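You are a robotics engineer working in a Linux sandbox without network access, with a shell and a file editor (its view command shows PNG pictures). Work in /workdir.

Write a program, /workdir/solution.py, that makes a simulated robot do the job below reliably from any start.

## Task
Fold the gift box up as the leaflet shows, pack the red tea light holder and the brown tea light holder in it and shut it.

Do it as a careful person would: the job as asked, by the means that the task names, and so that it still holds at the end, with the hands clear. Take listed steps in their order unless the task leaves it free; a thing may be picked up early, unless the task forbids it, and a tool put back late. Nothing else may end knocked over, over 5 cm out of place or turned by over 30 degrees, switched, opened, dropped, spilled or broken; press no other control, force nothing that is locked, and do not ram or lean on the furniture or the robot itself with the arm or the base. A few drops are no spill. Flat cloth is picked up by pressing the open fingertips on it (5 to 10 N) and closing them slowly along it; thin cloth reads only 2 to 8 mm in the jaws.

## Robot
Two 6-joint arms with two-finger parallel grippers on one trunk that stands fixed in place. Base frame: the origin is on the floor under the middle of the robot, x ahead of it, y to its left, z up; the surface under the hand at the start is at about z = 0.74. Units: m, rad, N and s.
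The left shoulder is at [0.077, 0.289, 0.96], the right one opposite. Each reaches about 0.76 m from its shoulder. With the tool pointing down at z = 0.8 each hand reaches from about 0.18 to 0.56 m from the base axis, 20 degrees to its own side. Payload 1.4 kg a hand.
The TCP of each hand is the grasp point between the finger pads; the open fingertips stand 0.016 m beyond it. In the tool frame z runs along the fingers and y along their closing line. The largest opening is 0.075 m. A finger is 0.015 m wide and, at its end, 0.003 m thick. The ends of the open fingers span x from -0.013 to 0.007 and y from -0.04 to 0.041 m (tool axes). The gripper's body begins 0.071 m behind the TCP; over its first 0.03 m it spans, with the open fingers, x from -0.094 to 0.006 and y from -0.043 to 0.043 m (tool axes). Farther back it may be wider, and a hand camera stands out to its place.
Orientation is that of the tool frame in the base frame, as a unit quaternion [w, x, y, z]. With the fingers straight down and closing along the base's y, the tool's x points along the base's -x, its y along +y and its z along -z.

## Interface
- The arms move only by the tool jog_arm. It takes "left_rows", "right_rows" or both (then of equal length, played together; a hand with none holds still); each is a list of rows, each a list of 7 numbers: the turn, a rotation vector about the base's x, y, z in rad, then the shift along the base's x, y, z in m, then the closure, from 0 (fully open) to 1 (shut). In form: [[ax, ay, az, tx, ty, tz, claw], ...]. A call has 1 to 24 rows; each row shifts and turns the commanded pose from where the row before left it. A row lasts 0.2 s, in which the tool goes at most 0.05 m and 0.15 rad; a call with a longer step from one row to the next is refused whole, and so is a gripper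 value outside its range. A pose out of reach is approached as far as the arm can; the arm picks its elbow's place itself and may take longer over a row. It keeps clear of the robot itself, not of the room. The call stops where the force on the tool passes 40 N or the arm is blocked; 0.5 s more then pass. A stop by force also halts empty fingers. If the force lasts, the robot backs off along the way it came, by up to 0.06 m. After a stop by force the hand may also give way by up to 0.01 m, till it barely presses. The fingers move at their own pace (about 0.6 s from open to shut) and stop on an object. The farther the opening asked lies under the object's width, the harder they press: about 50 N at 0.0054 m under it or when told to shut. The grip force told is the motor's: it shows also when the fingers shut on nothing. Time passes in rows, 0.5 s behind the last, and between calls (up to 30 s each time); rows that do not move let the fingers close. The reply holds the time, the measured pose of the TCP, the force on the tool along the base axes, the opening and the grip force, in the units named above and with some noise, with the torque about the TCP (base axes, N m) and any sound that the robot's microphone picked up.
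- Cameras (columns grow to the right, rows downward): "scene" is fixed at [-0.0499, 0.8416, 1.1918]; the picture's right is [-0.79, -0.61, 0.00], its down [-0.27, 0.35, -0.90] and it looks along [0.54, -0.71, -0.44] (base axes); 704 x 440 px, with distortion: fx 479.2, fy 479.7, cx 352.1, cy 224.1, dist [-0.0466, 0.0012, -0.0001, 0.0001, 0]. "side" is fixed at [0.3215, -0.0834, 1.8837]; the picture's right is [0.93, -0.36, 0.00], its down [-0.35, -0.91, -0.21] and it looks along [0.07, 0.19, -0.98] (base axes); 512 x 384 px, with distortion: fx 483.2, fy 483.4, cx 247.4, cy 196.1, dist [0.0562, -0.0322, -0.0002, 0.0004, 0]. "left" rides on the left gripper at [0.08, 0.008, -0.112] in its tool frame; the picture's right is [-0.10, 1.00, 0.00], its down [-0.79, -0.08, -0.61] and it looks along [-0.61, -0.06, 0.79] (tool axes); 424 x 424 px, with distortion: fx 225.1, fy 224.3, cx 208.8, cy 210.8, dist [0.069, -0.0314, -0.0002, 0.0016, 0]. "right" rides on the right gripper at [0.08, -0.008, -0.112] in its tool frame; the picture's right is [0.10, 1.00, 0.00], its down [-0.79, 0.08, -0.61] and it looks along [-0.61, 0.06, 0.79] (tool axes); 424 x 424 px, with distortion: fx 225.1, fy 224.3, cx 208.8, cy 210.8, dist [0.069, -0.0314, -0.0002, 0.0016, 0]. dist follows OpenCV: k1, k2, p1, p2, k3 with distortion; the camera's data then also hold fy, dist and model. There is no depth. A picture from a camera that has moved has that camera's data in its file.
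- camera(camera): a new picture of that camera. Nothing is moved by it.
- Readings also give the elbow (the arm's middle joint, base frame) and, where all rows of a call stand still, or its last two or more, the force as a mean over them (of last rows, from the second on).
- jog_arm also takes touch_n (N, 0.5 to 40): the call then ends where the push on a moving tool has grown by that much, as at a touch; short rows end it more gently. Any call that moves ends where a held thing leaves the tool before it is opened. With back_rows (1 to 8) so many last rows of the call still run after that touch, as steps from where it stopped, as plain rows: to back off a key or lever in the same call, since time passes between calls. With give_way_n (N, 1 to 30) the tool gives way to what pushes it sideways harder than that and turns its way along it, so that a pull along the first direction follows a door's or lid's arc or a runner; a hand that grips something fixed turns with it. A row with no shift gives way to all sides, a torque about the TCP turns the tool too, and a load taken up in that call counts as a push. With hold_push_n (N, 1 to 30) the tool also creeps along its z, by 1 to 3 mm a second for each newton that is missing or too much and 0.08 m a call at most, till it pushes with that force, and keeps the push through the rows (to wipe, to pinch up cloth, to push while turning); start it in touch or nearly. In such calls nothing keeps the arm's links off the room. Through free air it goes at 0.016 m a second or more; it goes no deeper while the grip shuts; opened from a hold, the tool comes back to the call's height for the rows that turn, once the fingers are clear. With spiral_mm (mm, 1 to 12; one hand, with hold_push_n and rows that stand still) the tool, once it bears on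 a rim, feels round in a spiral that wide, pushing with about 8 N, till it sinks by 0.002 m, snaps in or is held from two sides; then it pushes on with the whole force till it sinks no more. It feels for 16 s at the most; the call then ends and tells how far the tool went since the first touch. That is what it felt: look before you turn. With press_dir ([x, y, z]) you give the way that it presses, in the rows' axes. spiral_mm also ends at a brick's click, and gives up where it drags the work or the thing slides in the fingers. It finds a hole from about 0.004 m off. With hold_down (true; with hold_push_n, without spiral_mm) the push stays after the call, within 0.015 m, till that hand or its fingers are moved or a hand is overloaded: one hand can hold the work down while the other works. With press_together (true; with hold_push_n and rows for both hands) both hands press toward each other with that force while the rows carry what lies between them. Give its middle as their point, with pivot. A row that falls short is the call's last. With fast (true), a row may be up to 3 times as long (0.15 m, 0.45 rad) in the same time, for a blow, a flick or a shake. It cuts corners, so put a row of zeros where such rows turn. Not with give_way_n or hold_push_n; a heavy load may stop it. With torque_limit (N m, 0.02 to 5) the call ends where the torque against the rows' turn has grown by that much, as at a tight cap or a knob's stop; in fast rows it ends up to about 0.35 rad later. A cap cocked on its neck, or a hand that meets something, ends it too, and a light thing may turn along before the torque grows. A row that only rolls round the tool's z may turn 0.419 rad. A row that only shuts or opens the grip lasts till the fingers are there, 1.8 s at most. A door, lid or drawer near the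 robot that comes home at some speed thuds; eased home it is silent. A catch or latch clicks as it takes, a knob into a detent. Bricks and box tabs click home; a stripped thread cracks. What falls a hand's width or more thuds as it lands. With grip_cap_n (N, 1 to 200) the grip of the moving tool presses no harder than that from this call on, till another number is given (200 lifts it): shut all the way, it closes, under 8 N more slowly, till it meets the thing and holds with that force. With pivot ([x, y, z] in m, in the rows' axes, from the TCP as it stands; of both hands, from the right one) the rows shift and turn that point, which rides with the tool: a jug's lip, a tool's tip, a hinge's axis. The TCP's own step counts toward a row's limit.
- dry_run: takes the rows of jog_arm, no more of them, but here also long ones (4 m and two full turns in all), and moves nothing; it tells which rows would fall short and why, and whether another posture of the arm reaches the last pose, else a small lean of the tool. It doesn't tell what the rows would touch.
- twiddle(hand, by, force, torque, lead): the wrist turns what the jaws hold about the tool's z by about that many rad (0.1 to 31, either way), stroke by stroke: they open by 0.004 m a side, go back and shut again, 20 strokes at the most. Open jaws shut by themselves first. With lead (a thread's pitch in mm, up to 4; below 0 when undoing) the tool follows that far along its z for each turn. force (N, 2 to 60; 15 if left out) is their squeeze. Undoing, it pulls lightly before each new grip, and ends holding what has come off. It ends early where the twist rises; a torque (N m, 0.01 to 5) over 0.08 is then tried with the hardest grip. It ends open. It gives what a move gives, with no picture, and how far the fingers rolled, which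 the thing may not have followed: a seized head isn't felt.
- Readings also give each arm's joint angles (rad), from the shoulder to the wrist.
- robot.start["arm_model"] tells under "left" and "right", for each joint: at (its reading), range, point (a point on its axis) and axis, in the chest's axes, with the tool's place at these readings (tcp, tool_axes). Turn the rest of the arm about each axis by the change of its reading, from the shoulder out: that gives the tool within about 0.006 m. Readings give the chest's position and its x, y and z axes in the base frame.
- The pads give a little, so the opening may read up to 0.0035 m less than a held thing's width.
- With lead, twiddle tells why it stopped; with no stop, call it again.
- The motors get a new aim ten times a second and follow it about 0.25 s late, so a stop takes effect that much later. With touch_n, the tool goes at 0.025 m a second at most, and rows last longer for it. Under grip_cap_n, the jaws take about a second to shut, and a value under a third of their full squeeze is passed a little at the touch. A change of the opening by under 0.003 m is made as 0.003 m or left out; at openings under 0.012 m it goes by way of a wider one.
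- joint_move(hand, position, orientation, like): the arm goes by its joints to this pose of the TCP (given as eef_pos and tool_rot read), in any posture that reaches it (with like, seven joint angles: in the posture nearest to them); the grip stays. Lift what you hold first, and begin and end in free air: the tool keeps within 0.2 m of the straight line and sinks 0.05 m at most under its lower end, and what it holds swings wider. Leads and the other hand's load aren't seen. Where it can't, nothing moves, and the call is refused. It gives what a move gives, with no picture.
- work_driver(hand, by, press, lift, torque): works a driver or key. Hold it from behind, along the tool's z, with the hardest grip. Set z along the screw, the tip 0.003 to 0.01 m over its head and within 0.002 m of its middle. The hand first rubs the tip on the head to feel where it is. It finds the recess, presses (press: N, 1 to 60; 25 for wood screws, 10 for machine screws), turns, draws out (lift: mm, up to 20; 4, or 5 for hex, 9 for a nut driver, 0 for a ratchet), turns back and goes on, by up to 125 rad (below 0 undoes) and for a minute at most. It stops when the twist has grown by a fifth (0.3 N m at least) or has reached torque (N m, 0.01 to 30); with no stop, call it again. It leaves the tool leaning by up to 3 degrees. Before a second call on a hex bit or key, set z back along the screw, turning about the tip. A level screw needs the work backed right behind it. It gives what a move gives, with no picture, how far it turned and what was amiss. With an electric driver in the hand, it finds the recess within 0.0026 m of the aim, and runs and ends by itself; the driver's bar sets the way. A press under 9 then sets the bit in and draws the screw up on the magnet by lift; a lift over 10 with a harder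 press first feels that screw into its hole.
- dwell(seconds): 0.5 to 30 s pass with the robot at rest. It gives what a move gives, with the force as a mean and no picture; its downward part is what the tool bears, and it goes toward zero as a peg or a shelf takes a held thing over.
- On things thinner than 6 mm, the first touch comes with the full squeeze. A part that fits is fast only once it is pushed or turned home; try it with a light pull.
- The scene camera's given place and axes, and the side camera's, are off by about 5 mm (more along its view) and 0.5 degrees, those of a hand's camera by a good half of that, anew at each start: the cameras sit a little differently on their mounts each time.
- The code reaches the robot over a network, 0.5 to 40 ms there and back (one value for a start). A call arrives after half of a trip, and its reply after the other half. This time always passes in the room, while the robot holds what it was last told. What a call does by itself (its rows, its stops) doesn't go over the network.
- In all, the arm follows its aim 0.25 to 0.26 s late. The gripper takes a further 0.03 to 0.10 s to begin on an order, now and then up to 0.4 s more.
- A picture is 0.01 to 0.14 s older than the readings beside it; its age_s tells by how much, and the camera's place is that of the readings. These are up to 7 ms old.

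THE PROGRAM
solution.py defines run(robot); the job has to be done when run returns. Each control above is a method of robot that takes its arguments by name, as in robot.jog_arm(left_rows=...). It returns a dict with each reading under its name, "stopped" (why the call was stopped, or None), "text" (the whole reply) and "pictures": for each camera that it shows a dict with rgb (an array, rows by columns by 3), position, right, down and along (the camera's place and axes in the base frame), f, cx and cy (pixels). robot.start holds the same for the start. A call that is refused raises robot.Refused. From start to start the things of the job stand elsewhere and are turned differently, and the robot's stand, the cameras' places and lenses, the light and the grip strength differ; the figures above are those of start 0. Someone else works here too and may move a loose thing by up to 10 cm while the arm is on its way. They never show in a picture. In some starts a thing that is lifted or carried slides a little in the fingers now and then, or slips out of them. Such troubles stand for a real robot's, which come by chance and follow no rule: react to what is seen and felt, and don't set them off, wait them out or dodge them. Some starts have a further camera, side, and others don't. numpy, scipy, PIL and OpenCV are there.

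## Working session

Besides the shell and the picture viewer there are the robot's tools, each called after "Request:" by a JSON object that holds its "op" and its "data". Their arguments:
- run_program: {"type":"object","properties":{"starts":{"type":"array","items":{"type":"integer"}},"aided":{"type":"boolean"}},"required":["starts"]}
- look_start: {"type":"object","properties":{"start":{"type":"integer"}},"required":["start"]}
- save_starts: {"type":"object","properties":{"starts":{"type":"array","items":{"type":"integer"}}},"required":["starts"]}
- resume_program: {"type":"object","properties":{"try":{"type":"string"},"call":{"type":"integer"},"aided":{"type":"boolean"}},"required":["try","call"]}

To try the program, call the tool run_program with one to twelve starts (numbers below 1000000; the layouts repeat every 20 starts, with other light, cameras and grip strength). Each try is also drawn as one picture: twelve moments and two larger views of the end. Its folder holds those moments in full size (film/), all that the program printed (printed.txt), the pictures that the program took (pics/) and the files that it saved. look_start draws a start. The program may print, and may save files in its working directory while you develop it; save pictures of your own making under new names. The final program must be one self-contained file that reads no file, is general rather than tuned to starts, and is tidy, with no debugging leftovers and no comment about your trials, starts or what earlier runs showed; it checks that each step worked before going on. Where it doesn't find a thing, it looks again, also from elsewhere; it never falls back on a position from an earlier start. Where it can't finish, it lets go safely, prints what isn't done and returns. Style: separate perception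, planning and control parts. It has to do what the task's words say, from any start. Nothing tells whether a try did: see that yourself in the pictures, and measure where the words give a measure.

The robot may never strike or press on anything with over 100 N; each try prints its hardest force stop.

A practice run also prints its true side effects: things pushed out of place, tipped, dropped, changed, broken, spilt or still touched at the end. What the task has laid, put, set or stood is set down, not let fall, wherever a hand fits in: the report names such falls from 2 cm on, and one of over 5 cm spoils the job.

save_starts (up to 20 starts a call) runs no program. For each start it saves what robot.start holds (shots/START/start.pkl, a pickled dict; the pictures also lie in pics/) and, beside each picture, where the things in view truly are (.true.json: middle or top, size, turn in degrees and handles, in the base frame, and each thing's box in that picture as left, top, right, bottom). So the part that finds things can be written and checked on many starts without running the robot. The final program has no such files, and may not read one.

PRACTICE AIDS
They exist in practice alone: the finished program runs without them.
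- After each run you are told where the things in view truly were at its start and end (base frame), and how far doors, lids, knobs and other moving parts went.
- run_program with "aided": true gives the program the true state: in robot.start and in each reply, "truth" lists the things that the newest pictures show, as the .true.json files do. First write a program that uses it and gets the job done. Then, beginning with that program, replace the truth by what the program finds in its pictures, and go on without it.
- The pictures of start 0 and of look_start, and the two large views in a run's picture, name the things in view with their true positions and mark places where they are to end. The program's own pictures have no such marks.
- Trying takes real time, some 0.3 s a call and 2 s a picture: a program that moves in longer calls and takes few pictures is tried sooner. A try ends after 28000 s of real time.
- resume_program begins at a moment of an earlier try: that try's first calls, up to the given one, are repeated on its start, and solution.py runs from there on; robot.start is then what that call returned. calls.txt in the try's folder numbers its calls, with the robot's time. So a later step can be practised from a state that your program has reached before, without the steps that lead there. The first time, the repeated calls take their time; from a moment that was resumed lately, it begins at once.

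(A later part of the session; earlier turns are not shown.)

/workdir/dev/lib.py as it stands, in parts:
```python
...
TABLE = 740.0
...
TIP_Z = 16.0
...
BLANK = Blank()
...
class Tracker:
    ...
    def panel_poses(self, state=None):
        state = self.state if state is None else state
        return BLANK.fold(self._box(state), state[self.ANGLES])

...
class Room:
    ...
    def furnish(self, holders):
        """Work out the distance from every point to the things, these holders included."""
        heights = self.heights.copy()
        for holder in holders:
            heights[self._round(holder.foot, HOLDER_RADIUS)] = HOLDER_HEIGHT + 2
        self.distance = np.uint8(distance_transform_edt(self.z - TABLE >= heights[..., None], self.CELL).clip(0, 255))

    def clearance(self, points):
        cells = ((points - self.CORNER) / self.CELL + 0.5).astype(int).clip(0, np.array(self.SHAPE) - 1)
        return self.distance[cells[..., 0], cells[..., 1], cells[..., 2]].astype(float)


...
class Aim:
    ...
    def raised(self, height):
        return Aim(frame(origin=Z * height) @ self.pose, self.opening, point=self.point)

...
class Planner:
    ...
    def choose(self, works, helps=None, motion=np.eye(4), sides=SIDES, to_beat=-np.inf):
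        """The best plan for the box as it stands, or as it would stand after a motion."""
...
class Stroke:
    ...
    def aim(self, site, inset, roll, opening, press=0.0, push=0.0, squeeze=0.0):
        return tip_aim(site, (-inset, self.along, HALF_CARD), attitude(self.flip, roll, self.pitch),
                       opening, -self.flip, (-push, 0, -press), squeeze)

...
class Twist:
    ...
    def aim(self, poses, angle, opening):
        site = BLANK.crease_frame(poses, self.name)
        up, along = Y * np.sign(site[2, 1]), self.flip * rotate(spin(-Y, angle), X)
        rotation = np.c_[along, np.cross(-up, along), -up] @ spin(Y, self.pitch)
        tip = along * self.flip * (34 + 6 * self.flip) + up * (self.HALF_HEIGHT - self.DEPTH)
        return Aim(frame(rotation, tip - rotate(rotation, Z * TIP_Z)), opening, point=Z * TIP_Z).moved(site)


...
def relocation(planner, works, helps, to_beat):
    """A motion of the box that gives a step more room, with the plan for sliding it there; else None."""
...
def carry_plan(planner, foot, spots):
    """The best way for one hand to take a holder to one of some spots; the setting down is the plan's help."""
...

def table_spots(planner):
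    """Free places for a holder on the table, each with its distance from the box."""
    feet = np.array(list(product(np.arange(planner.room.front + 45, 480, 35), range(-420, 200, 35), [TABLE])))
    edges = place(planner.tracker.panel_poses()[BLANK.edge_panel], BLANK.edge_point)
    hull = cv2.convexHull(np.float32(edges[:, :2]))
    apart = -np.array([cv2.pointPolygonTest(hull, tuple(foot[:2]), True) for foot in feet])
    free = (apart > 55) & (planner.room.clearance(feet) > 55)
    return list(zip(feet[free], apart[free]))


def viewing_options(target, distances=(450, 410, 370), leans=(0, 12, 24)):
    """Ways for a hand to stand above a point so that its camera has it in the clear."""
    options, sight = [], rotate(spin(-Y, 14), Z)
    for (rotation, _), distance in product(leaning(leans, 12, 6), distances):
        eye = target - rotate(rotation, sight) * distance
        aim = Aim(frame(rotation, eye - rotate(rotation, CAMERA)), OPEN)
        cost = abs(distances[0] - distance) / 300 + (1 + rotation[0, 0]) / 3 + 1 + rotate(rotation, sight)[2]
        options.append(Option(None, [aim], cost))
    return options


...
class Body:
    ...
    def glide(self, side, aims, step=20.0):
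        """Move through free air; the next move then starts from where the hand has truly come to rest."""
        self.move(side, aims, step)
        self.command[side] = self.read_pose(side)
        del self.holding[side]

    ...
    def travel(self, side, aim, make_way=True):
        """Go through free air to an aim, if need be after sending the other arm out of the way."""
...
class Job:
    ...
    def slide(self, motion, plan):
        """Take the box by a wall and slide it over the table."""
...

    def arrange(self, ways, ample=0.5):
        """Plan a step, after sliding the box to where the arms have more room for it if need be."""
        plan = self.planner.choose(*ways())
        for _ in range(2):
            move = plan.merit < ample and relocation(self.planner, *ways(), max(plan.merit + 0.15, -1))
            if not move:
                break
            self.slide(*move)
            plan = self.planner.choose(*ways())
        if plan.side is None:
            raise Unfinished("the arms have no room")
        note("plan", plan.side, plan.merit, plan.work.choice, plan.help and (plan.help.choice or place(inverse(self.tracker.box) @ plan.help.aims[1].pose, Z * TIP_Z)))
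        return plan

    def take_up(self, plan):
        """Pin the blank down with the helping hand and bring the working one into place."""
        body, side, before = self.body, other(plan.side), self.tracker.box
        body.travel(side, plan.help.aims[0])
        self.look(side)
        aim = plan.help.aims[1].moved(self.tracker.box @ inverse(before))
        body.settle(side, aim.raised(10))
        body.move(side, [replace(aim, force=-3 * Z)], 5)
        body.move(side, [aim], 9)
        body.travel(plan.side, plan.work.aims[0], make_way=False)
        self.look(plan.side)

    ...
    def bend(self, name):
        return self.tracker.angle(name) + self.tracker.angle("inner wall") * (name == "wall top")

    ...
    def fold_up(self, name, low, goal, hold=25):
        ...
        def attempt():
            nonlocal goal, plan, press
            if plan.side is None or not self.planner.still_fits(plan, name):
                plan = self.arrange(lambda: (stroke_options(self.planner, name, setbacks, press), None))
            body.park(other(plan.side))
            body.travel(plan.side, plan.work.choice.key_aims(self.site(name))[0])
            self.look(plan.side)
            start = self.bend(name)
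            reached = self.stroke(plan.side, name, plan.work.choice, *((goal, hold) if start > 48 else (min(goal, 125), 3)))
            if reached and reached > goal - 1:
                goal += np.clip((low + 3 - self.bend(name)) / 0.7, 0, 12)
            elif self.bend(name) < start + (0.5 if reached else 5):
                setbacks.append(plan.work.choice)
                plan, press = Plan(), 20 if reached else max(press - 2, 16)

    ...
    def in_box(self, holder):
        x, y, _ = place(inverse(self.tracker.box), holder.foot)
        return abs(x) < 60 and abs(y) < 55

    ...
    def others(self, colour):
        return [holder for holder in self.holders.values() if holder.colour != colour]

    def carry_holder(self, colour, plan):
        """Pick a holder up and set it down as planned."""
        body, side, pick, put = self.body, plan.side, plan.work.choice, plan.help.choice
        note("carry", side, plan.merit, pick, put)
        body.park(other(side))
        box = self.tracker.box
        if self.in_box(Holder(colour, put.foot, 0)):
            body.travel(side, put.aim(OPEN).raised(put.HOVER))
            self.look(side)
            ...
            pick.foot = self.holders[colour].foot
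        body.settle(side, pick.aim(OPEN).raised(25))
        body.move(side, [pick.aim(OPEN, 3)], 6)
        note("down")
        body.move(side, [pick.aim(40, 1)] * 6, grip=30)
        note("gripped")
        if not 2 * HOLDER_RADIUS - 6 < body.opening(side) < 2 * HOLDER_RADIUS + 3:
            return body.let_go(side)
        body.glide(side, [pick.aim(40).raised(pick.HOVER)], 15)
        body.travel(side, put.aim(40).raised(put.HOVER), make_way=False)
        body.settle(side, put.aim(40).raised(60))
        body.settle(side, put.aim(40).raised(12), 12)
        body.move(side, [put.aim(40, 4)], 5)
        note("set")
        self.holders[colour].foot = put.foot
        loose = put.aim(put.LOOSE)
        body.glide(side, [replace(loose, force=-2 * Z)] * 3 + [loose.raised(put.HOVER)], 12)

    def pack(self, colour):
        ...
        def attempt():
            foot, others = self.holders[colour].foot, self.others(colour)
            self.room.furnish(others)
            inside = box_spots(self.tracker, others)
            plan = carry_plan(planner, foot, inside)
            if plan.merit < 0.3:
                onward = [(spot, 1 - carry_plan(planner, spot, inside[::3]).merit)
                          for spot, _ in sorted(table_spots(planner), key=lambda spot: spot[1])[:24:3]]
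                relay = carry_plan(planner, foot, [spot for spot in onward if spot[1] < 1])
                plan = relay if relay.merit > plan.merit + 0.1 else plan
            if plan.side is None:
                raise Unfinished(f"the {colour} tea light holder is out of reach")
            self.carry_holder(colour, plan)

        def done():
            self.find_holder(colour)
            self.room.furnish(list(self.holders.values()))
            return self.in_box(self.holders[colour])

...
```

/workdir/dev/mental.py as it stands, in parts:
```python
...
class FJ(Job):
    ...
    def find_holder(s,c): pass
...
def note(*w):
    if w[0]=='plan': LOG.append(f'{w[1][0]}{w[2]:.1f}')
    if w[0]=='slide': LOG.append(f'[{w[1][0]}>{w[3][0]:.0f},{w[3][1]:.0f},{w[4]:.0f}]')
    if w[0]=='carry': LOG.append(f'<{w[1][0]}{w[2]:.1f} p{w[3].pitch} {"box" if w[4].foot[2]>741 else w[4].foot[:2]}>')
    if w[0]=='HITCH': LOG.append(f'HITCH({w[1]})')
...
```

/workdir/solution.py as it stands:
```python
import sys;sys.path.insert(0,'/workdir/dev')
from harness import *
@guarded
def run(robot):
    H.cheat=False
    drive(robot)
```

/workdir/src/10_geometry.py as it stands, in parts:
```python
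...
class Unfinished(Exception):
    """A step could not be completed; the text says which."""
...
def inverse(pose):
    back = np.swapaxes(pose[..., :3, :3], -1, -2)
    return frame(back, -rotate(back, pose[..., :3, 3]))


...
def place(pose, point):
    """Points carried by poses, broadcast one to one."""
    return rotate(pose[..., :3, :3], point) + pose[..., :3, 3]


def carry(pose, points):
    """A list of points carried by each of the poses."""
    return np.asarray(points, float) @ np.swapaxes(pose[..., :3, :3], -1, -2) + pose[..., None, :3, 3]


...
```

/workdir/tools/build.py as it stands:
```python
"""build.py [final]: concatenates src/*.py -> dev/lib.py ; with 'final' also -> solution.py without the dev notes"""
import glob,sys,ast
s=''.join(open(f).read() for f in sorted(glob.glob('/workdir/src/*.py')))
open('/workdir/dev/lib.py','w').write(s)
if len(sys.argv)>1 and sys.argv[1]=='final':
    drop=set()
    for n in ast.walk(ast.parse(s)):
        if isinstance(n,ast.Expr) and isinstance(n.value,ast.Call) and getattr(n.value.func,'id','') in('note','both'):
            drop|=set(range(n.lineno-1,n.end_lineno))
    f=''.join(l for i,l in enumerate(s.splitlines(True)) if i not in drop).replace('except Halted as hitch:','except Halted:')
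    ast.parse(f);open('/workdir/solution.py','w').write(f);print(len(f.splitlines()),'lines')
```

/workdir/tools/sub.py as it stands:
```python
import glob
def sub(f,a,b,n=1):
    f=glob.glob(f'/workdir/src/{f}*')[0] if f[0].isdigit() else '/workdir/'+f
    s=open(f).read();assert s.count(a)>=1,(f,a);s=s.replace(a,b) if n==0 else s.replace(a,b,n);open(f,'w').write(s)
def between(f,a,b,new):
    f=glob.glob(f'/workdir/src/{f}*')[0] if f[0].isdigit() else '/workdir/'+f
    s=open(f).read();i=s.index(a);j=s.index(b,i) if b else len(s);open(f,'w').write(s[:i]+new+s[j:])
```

View /workdir/view/a.png

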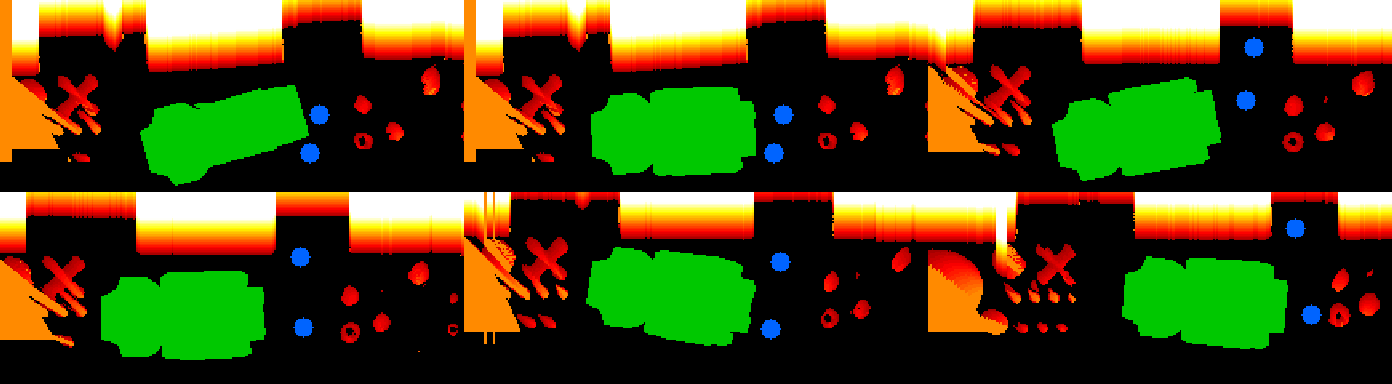

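```bash
cd /workdir; cat > /tmp/e.py <<'E'
from sub import *
between('50','def table_spots(planner):','def viewing_options(','''def distances_from_box(tracker, points, motion=np.eye(4)):
    """How far points of the table lie from the ground that the box covers, now and after a motion."""
    edges = place(tracker.panel_poses()[BLANK.edge_panel], BLANK.edge_point)
    hull = cv2.convexHull(np.float32(np.r_[edges, carry(motion, edges)][:, :2]))
    return -np.array([cv2.pointPolygonTest(hull, tuple(point[:2]), True) for point in points])


def table_spots(planner, motion=np.eye(4)):
    """Free places for a holder on the table, each with its distance from the box, the nearest first."""
    feet = np.array(list(product(np.arange(planner.room.front + 45, 540, 25), range(-420, 200, 25), [TABLE])))
    apart = distances_from_box(planner.tracker, feet, motion)
    free = (apart > 50) & (planner.room.clearance(feet) > 48)
    return sorted(zip(feet[free], apart[free]), key=lambda spot: spot[1])


''')
between('70','    def arrange(self','    def take_up(','''    def clear_way(self, ways, to_beat):
        """Carry holders aside if a step would then have more room; tells whether one was in the way."""
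        planner, cleared = self.planner, False
        self.room.furnish([])
        move = (np.eye(4),) if planner.choose(*ways()).merit > max(to_beat, 0.5) else relocation(planner, *ways(), to_beat)
        for holder in self.loose_holders() if move else ():
            if distances_from_box(self.tracker, [holder.foot], move[0])[0] < 50:
                self.room.furnish(self.others(holder.colour))
                spots = [(foot, max(110 - apart, 0) / 200 + np.linalg.norm(foot - holder.foot) / 1500)
                         for foot, apart in table_spots(planner, move[0])]
                plan = carry_plan(planner, holder.foot, sorted(spots, key=lambda spot: spot[1])[:40])
                if plan.side:
                    self.carry_holder(holder.colour, plan)
                    self.find_holder(holder.colour)
                    cleared = True
        self.room.furnish(self.loose_holders())
        return cleared

    def arrange(self, ways, ample=0.5):
        """Plan a step, after making more room for it if need be: by sliding the box, or by moving holders."""
        plan = self.planner.choose(*ways())
        for _ in range(4):
            if plan.merit >= ample:
                break
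            move = relocation(self.planner, *ways(), max(plan.merit + 0.15, -1))
            best = move[1].merit if move else plan.merit
            if best >= ample or not self.clear_way(ways, max(best + 0.2, -1)):
                if not move:
                    break
                self.slide(*move)
            plan = self.planner.choose(*ways())
        if plan.side is None:
            raise Unfinished("the arms have no room")
        note("plan", plan.side, plan.merit, plan.work.choice, plan.help and (plan.help.choice or place(inverse(self.tracker.box) @ plan.help.aims[1].pose, Z * TIP_Z)))
        return plan

''')
sub('70','''    def carry_holder(self, colour, plan):''','''    def loose_holders(self):
        return [holder for holder in self.holders.values() if not self.in_box(holder)]

    def carry_holder(self, colour, plan):''')
sub('70','''                onward = [(spot, 1 - carry_plan(planner, spot, inside[::3]).merit)
                          for spot, _ in sorted(table_spots(planner), key=lambda spot: spot[1])[:24:3]]
''','''                onward = [(spot, 1 - carry_plan(planner, spot, inside[::3]).merit)
                          for spot, _ in table_spots(planner)[:40:4]]
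''')
sub('70','''            self.room.furnish(list(self.holders.values()))
            return''','''            self.room.furnish(self.loose_holders())
            return''')
sub('70','''        body.glide(side, [pick.aim(40).raised(pick.HOVER)], 15)
        body.travel(side, put.aim(40).raised(put.HOVER), make_way=False)
''','''        body.glide(side, [pick.aim(40).raised(pick.HOVER)], 15)
        body.travel(side, put.aim(40).raised(put.HOVER), make_way=False)
''')
sub('70','''                goal += np.clip((low + 3 - self.bend(name)) / 0.7, 0, 12)''','''                goal += np.clip((low + 2 - self.bend(name)) / 0.7, 0, 7)''')
E
PYTHONPATH=tools python3 /tmp/e.py; python3 tools/build.py; cat dev/mental.py
```

```text
"""kinematic walk through the whole job on the 20 layouts (no physics)"""
import sys,glob,json,pickle,time,traceback; sys.path.insert(0,'/workdir/dev')
import lib; from lib import *
np.set_printoptions(precision=0,suppress=True,linewidth=200)
def layout(n):
    T={}
    for f in glob.glob(f'/workdir/shots/{n}/pics/*.true.json'):
        for t in json.load(open(f))['things']:
            if 'centre' in t: T[t['name'],tuple(t['centre'])]=t
    T=list(T.values());g=lambda k:[np.array(t['centre'])*1000 for t in T if t['name']==k]
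    box=[t for t in T if t['name']=='gift box'][0]
    ref={'mill head':(335,-193),'maple band':(225,-193),'mill collar':(255,-288),'mill knob':(355,-288),'mill foot':(405,-408)}
    d=[g(k)[0][:2]-v for k,v in ref.items() if g(k)]
    return box,g('tea light holder'),(d[0].round() if d else None),g('gift box leaflet')
LOG=[]
class FB(Body):
    def __init__(s,robot):
        s.q=None;super().__init__(robot);s.q={k:s.arms[k].solve(Body.read_pose(s,k)) for k in SIDES};s.w=dict(s.wanted_opening);s.bad=set()
        for k in SIDES:
            v=HandView(robot.start['pictures'][k],k,s.q[k],s.read_pose(k));v.hide_own_hand(75);s.lenses[k]=v
    def read_pose(s,side): return Body.read_pose(s,side) if s.q is None else s.arms[side].pose(s.q[side])
    def reading(s,side): return s.q[side]
    def opening(s,side): return max(s.w[side],2.5)
    def wait(s,t): pass
    def view(s,side): return None
    def move_together(s,paths,step=8,grip=None,slips=0):
        s.holding.update({k:v[-1] for k,v in paths.items()})
        who=[f.name for f in traceback.extract_stack() if f.name not in('move','glide','settle','move_together','servo')][-1]
        for side,aims in paths.items():
            tr,cm=s.planner.joints(side,aims);arm=s.arms[side];w=np.array([a.opening for a in aims])
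            if np.isnan(cm).any(): LOG.append(f'!reach:{who}');raise Halted('reach')
            o=other(side);oc=s.arms[o].solve(s.command[o])
            for tag,v in (('lim',arm.margin(cm).min()*100),('guard',body_clearance(arm.spheres(cm,w)).min()),('room',(s.planner.room.clearance(arm.spheres(tr,w))-SPHERE_RADII).min()),
                          ('arms',arm_clearance(arm.spheres(cm,w),s.arms[o].spheres(oc,s.w[o])).min())):
                if v<0 and (tag,who) not in s.bad: s.bad.add((tag,who));LOG.append(f'!{tag}{v:.0f}:{who}')
            s.q[side]=tr[-1];s.command[side]=arm.pose(cm[-1]);s.wanted_opening[side]=w[-1];s.w[side]=56 if w[-1]==40 else w[-1]
        s.clicks+=who=='roll_over'
class FJ(Job):
    def look(s,side):
        s.tracker.covariance=np.eye(36)*1e-6
    def find_box(s): pass
    def find_holder(s,c): pass
    def spot_holder(s,*a): return True
    def stroke(s,side,name,stroke,goal,hold):
        a=Job.stroke(s,side,name,stroke,goal,hold)
        if s.bend(name)<40 and name!='front wall': s.tracker.expect_angle(name,s.tracker.angle(name)+12,1)
        if name=='front wall': s.tracker.expect_angle(name,s.tracker.angle(name)+8,1)
        if name=='wall top':
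            b=s.bend(name);s.tracker.expect_angle(name,b*1.1,1);s.tracker.expect_angle('inner wall',0,1)
        s.look(side);return a
def note(*w):
    if w[0]=='plan': LOG.append(f'{w[1][0]}{w[2]:.1f}')
    if w[0]=='slide': LOG.append(f'[{w[1][0]}>{w[3][0]:.0f},{w[3][1]:.0f},{w[4]:.0f}]')
    if w[0]=='carry': LOG.append(f'<{w[1][0]}{w[2]:.1f} p{w[3].pitch} {"box" if w[4].foot[2]>741 else w[4].foot[:2]}>')
    if w[0]=='HITCH': LOG.append(f'HITCH({w[1]})')
lib.note=note;lib.both=lambda *a:0;lib.Body=FB
EXTRA=json.load(open('/workdir/dev/extra.json'))
def make(n):
    class R: start=pickle.load(open(f'/workdir/shots/{n}/start.pkl','rb'))
    j=FJ(R);box,hs,d,leaf=layout(n);e=EXTRA.get(str(n),{})
    d=np.array(e['d']) if 'd' in e else d;hs=hs+[np.r_[h,0] for h in e.get('h',[])]
    j.tracker.expect_box(frame(spin(Z,box['yaw']),np.array(box['centre'])*1000),1,1);r=j.room;r.front=132+d[0]
    ly=leaf[0][1] if leaf else box['centre'][1]*1000+60
    foot=np.where((abs(r.y-ly)<215)|(r.y<-190+d[1]),468+d[0],610+d[0]);h=r._bank(foot)
    for x,y,rad,hh in [(335,-193,28,65),(225,-193,33,35),(255,-288,28,50),(355,-288,12,30),(405,-408,35,150)]+[(290,642+60*k,20,130) for k in range(4)]+[(195,677+60*k,18,60) for k in range(4)]+[(400,700,65,50)]:
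        h=np.maximum(h,r._round(np.array([x,y])+d,rad)*hh)
    r.heights=h;j.holders={c:Holder(c,np.r_[p[:2],TABLE],1) for c,p in zip(('red','brown'),hs)};r.furnish(list(j.holders.values()));j.look(0)
    return j
def walk(n):
    LOG.clear();t=time.time()
    try:
        j=make(n);j.survey=lambda:0
        for tag,(_,step) in zip('- S S E E E E T F R W W P B H H D x x'.split(),j.steps()): LOG.append(tag+':');step()
    except Unfinished as e: LOG.append('UNFINISHED '+str(e))
    except Exception: LOG.append(traceback.format_exc()[-500:])
    return f'{n} ({time.time()-t:.0f}s) '+' '.join(LOG[1:]).replace(': ',':')
if __name__=='__main__':
    if sys.argv[1]=='list':
        for n in range(20):
            b,h,d,l=layout(n);print(n,[x[:2] for x in h],d,[x[:2] for x in l])
    else:
        from multiprocessing import Pool
        for o in Pool(1).imap(walk,range(20) if sys.argv[1]=='all' else map(int,sys.argv[1:])): print(o,flush=True)
```

```bash
cd /workdir && ls && wc -l src/*.py && cat dev/mental.py
```

```text
dev
pics
runs
shots
solution.py
src
src_050
src_067
start0
tools
view
   225 src/10_geometry.py
   124 src/20_box.py
   534 src/30_tracker.py
   100 src/40_scene.py
   678 src/50_planning.py
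   217 src/60_control.py
   610 src/70_job.py
  2488 total
"""kinematic walk through the whole job on the 20 layouts (no physics)"""
import sys,glob,json,pickle,time,traceback; sys.path.insert(0,'/workdir/dev')
import lib; from lib import *
np.set_printoptions(precision=0,suppress=True,linewidth=200)
def layout(n):
    T={}
    for f in glob.glob(f'/workdir/shots/{n}/pics/*.true.json'):
        for t in json.load(open(f))['things']:
            if 'centre' in t: T[t['name'],tuple(t['centre'])]=t
    T=list(T.values());g=lambda k:[np.array(t['centre'])*1000 for t in T if t['name']==k]
    box=[t for t in T if t['name']=='gift box'][0]
    ref={'mill head':(335,-193),'maple band':(225,-193),'mill collar':(255,-288),'mill knob':(355,-288),'mill foot':(405,-408)}
    d=[g(k)[0][:2]-v for k,v in ref.items() if g(k)]
    return box,g('tea light holder'),(d[0].round() if d else None),g('gift box leaflet')
LOG=[]
class FB(Body):
    def __init__(s,robot):
        s.q=None;super().__init__(robot);s.q={k:s.arms[k].solve(Body.read_pose(s,k)) for k in SIDES};s.w=dict(s.wanted_opening);s.bad=set()
        for k in SIDES:
            v=HandView(robot.start['pictures'][k],k,s.q[k],s.read_pose(k));v.hide_own_hand(75);s.lenses[k]=v
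    def read_pose(s,side): return Body.read_pose(s,side) if s.q is None else s.arms[side].pose(s.q[side])
    def reading(s,side): return s.q[side]
    def opening(s,side): return max(s.w[side],2.5)
    def wait(s,t): pass
    def view(s,side): return None
    def move_together(s,paths,step=8,grip=None,slips=0):
        s.holding.update({k:v[-1] for k,v in paths.items()})
        who=[f.name for f in traceback.extract_stack() if f.name not in('move','glide','settle','move_together','servo')][-1]
        for side,aims in paths.items():
            tr,cm=s.planner.joints(side,aims);arm=s.arms[side];w=np.array([a.opening for a in aims])
            if np.isnan(cm).any(): LOG.append(f'!reach:{who}');raise Halted('reach')
            o=other(side);oc=s.arms[o].solve(s.command[o])
            for tag,v in (('lim',arm.margin(cm).min()*100),('guard',body_clearance(arm.spheres(cm,w)).min()),('room',(s.planner.room.clearance(arm.spheres(tr,w))-SPHERE_RADII).min()),
                          ('arms',arm_clearance(arm.spheres(cm,w),s.arms[o].spheres(oc,s.w[o])).min())):
                if v<0 and (tag,who) not in s.bad: s.bad.add((tag,who));LOG.append(f'!{tag}{v:.0f}:{who}')
            s.q[side]=tr[-1];s.command[side]=arm.pose(cm[-1]);s.wanted_opening[side]=w[-1];s.w[side]=56 if w[-1]==40 else w[-1]
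        s.clicks+=who=='roll_over'
class FJ(Job):
    def look(s,side):
        s.tracker.covariance=np.eye(36)*1e-6
    def find_box(s): pass
    def find_holder(s,c): pass
    def spot_holder(s,*a): return True
    def stroke(s,side,name,stroke,goal,hold):
        a=Job.stroke(s,side,name,stroke,goal,hold)
        if s.bend(name)<40 and name!='front wall': s.tracker.expect_angle(name,s.tracker.angle(name)+12,1)
        if name=='front wall': s.tracker.expect_angle(name,s.tracker.angle(name)+8,1)
        if name=='wall top':
            b=s.bend(name);s.tracker.expect_angle(name,b*1.1,1);s.tracker.expect_angle('inner wall',0,1)
        s.look(side);return a
def note(*w):
    if w[0]=='plan': LOG.append(f'{w[1][0]}{w[2]:.1f}')
    if w[0]=='slide': LOG.append(f'[{w[1][0]}>{w[3][0]:.0f},{w[3][1]:.0f},{w[4]:.0f}]')
    if w[0]=='carry': LOG.append(f'<{w[1][0]}{w[2]:.1f} p{w[3].pitch} {"box" if w[4].foot[2]>741 else w[4].foot[:2]}>')
    if w[0]=='HITCH': LOG.append(f'HITCH({w[1]})')
lib.note=note;lib.both=lambda *a:0;lib.Body=FB
EXTRA=json.load(open('/workdir/dev/extra.json'))
def make(n):
    class R: start=pickle.load(open(f'/workdir/shots/{n}/start.pkl','rb'))
    j=FJ(R);box,hs,d,leaf=layout(n);e=EXTRA.get(str(n),{})
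    d=np.array(e['d']) if 'd' in e else d;hs=hs+[np.r_[h,0] for h in e.get('h',[])]
    j.tracker.expect_box(frame(spin(Z,box['yaw']),np.array(box['centre'])*1000),1,1);r=j.room;r.front=132+d[0]
    ly=leaf[0][1] if leaf else box['centre'][1]*1000+60
    foot=np.where((abs(r.y-ly)<215)|(r.y<-190+d[1]),468+d[0],610+d[0]);h=r._bank(foot)
    for x,y,rad,hh in [(335,-193,28,65),(225,-193,33,35),(255,-288,28,50),(355,-288,12,30),(405,-408,35,150)]+[(290,642+60*k,20,130) for k in range(4)]+[(195,677+60*k,18,60) for k in range(4)]+[(400,700,65,50)]:
        h=np.maximum(h,r._round(np.array([x,y])+d,rad)*hh)
    r.heights=h;j.holders={c:Holder(c,np.r_[p[:2],TABLE],1) for c,p in zip(('red','brown'),hs)};r.furnish(list(j.holders.values()));j.look(0)
    return j
def walk(n):
    LOG.clear();t=time.time()
    try:
        j=make(n);j.survey=lambda:0
        for tag,(_,step) in zip('- S S E E E E T F R W W P B H H D x x'.split(),j.steps()): LOG.append(tag+':');step()
    except Unfinished as e: LOG.append('UNFINISHED '+str(e))
    except Exception: LOG.append(traceback.format_exc()[-500:])
    return f'{n} ({time.time()-t:.0f}s) '+' '.join(LOG[1:]).replace(': ',':')
if __name__=='__main__':
    if sys.argv[1]=='list':
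        for n in range(20):
            b,h,d,l=layout(n);print(n,[x[:2] for x in h],d,[x[:2] for x in l])
    else:
        from multiprocessing import Pool
        for o in Pool(1).imap(walk,range(20) if sys.argv[1]=='all' else map(int,sys.argv[1:])): print(o,flush=True)
```

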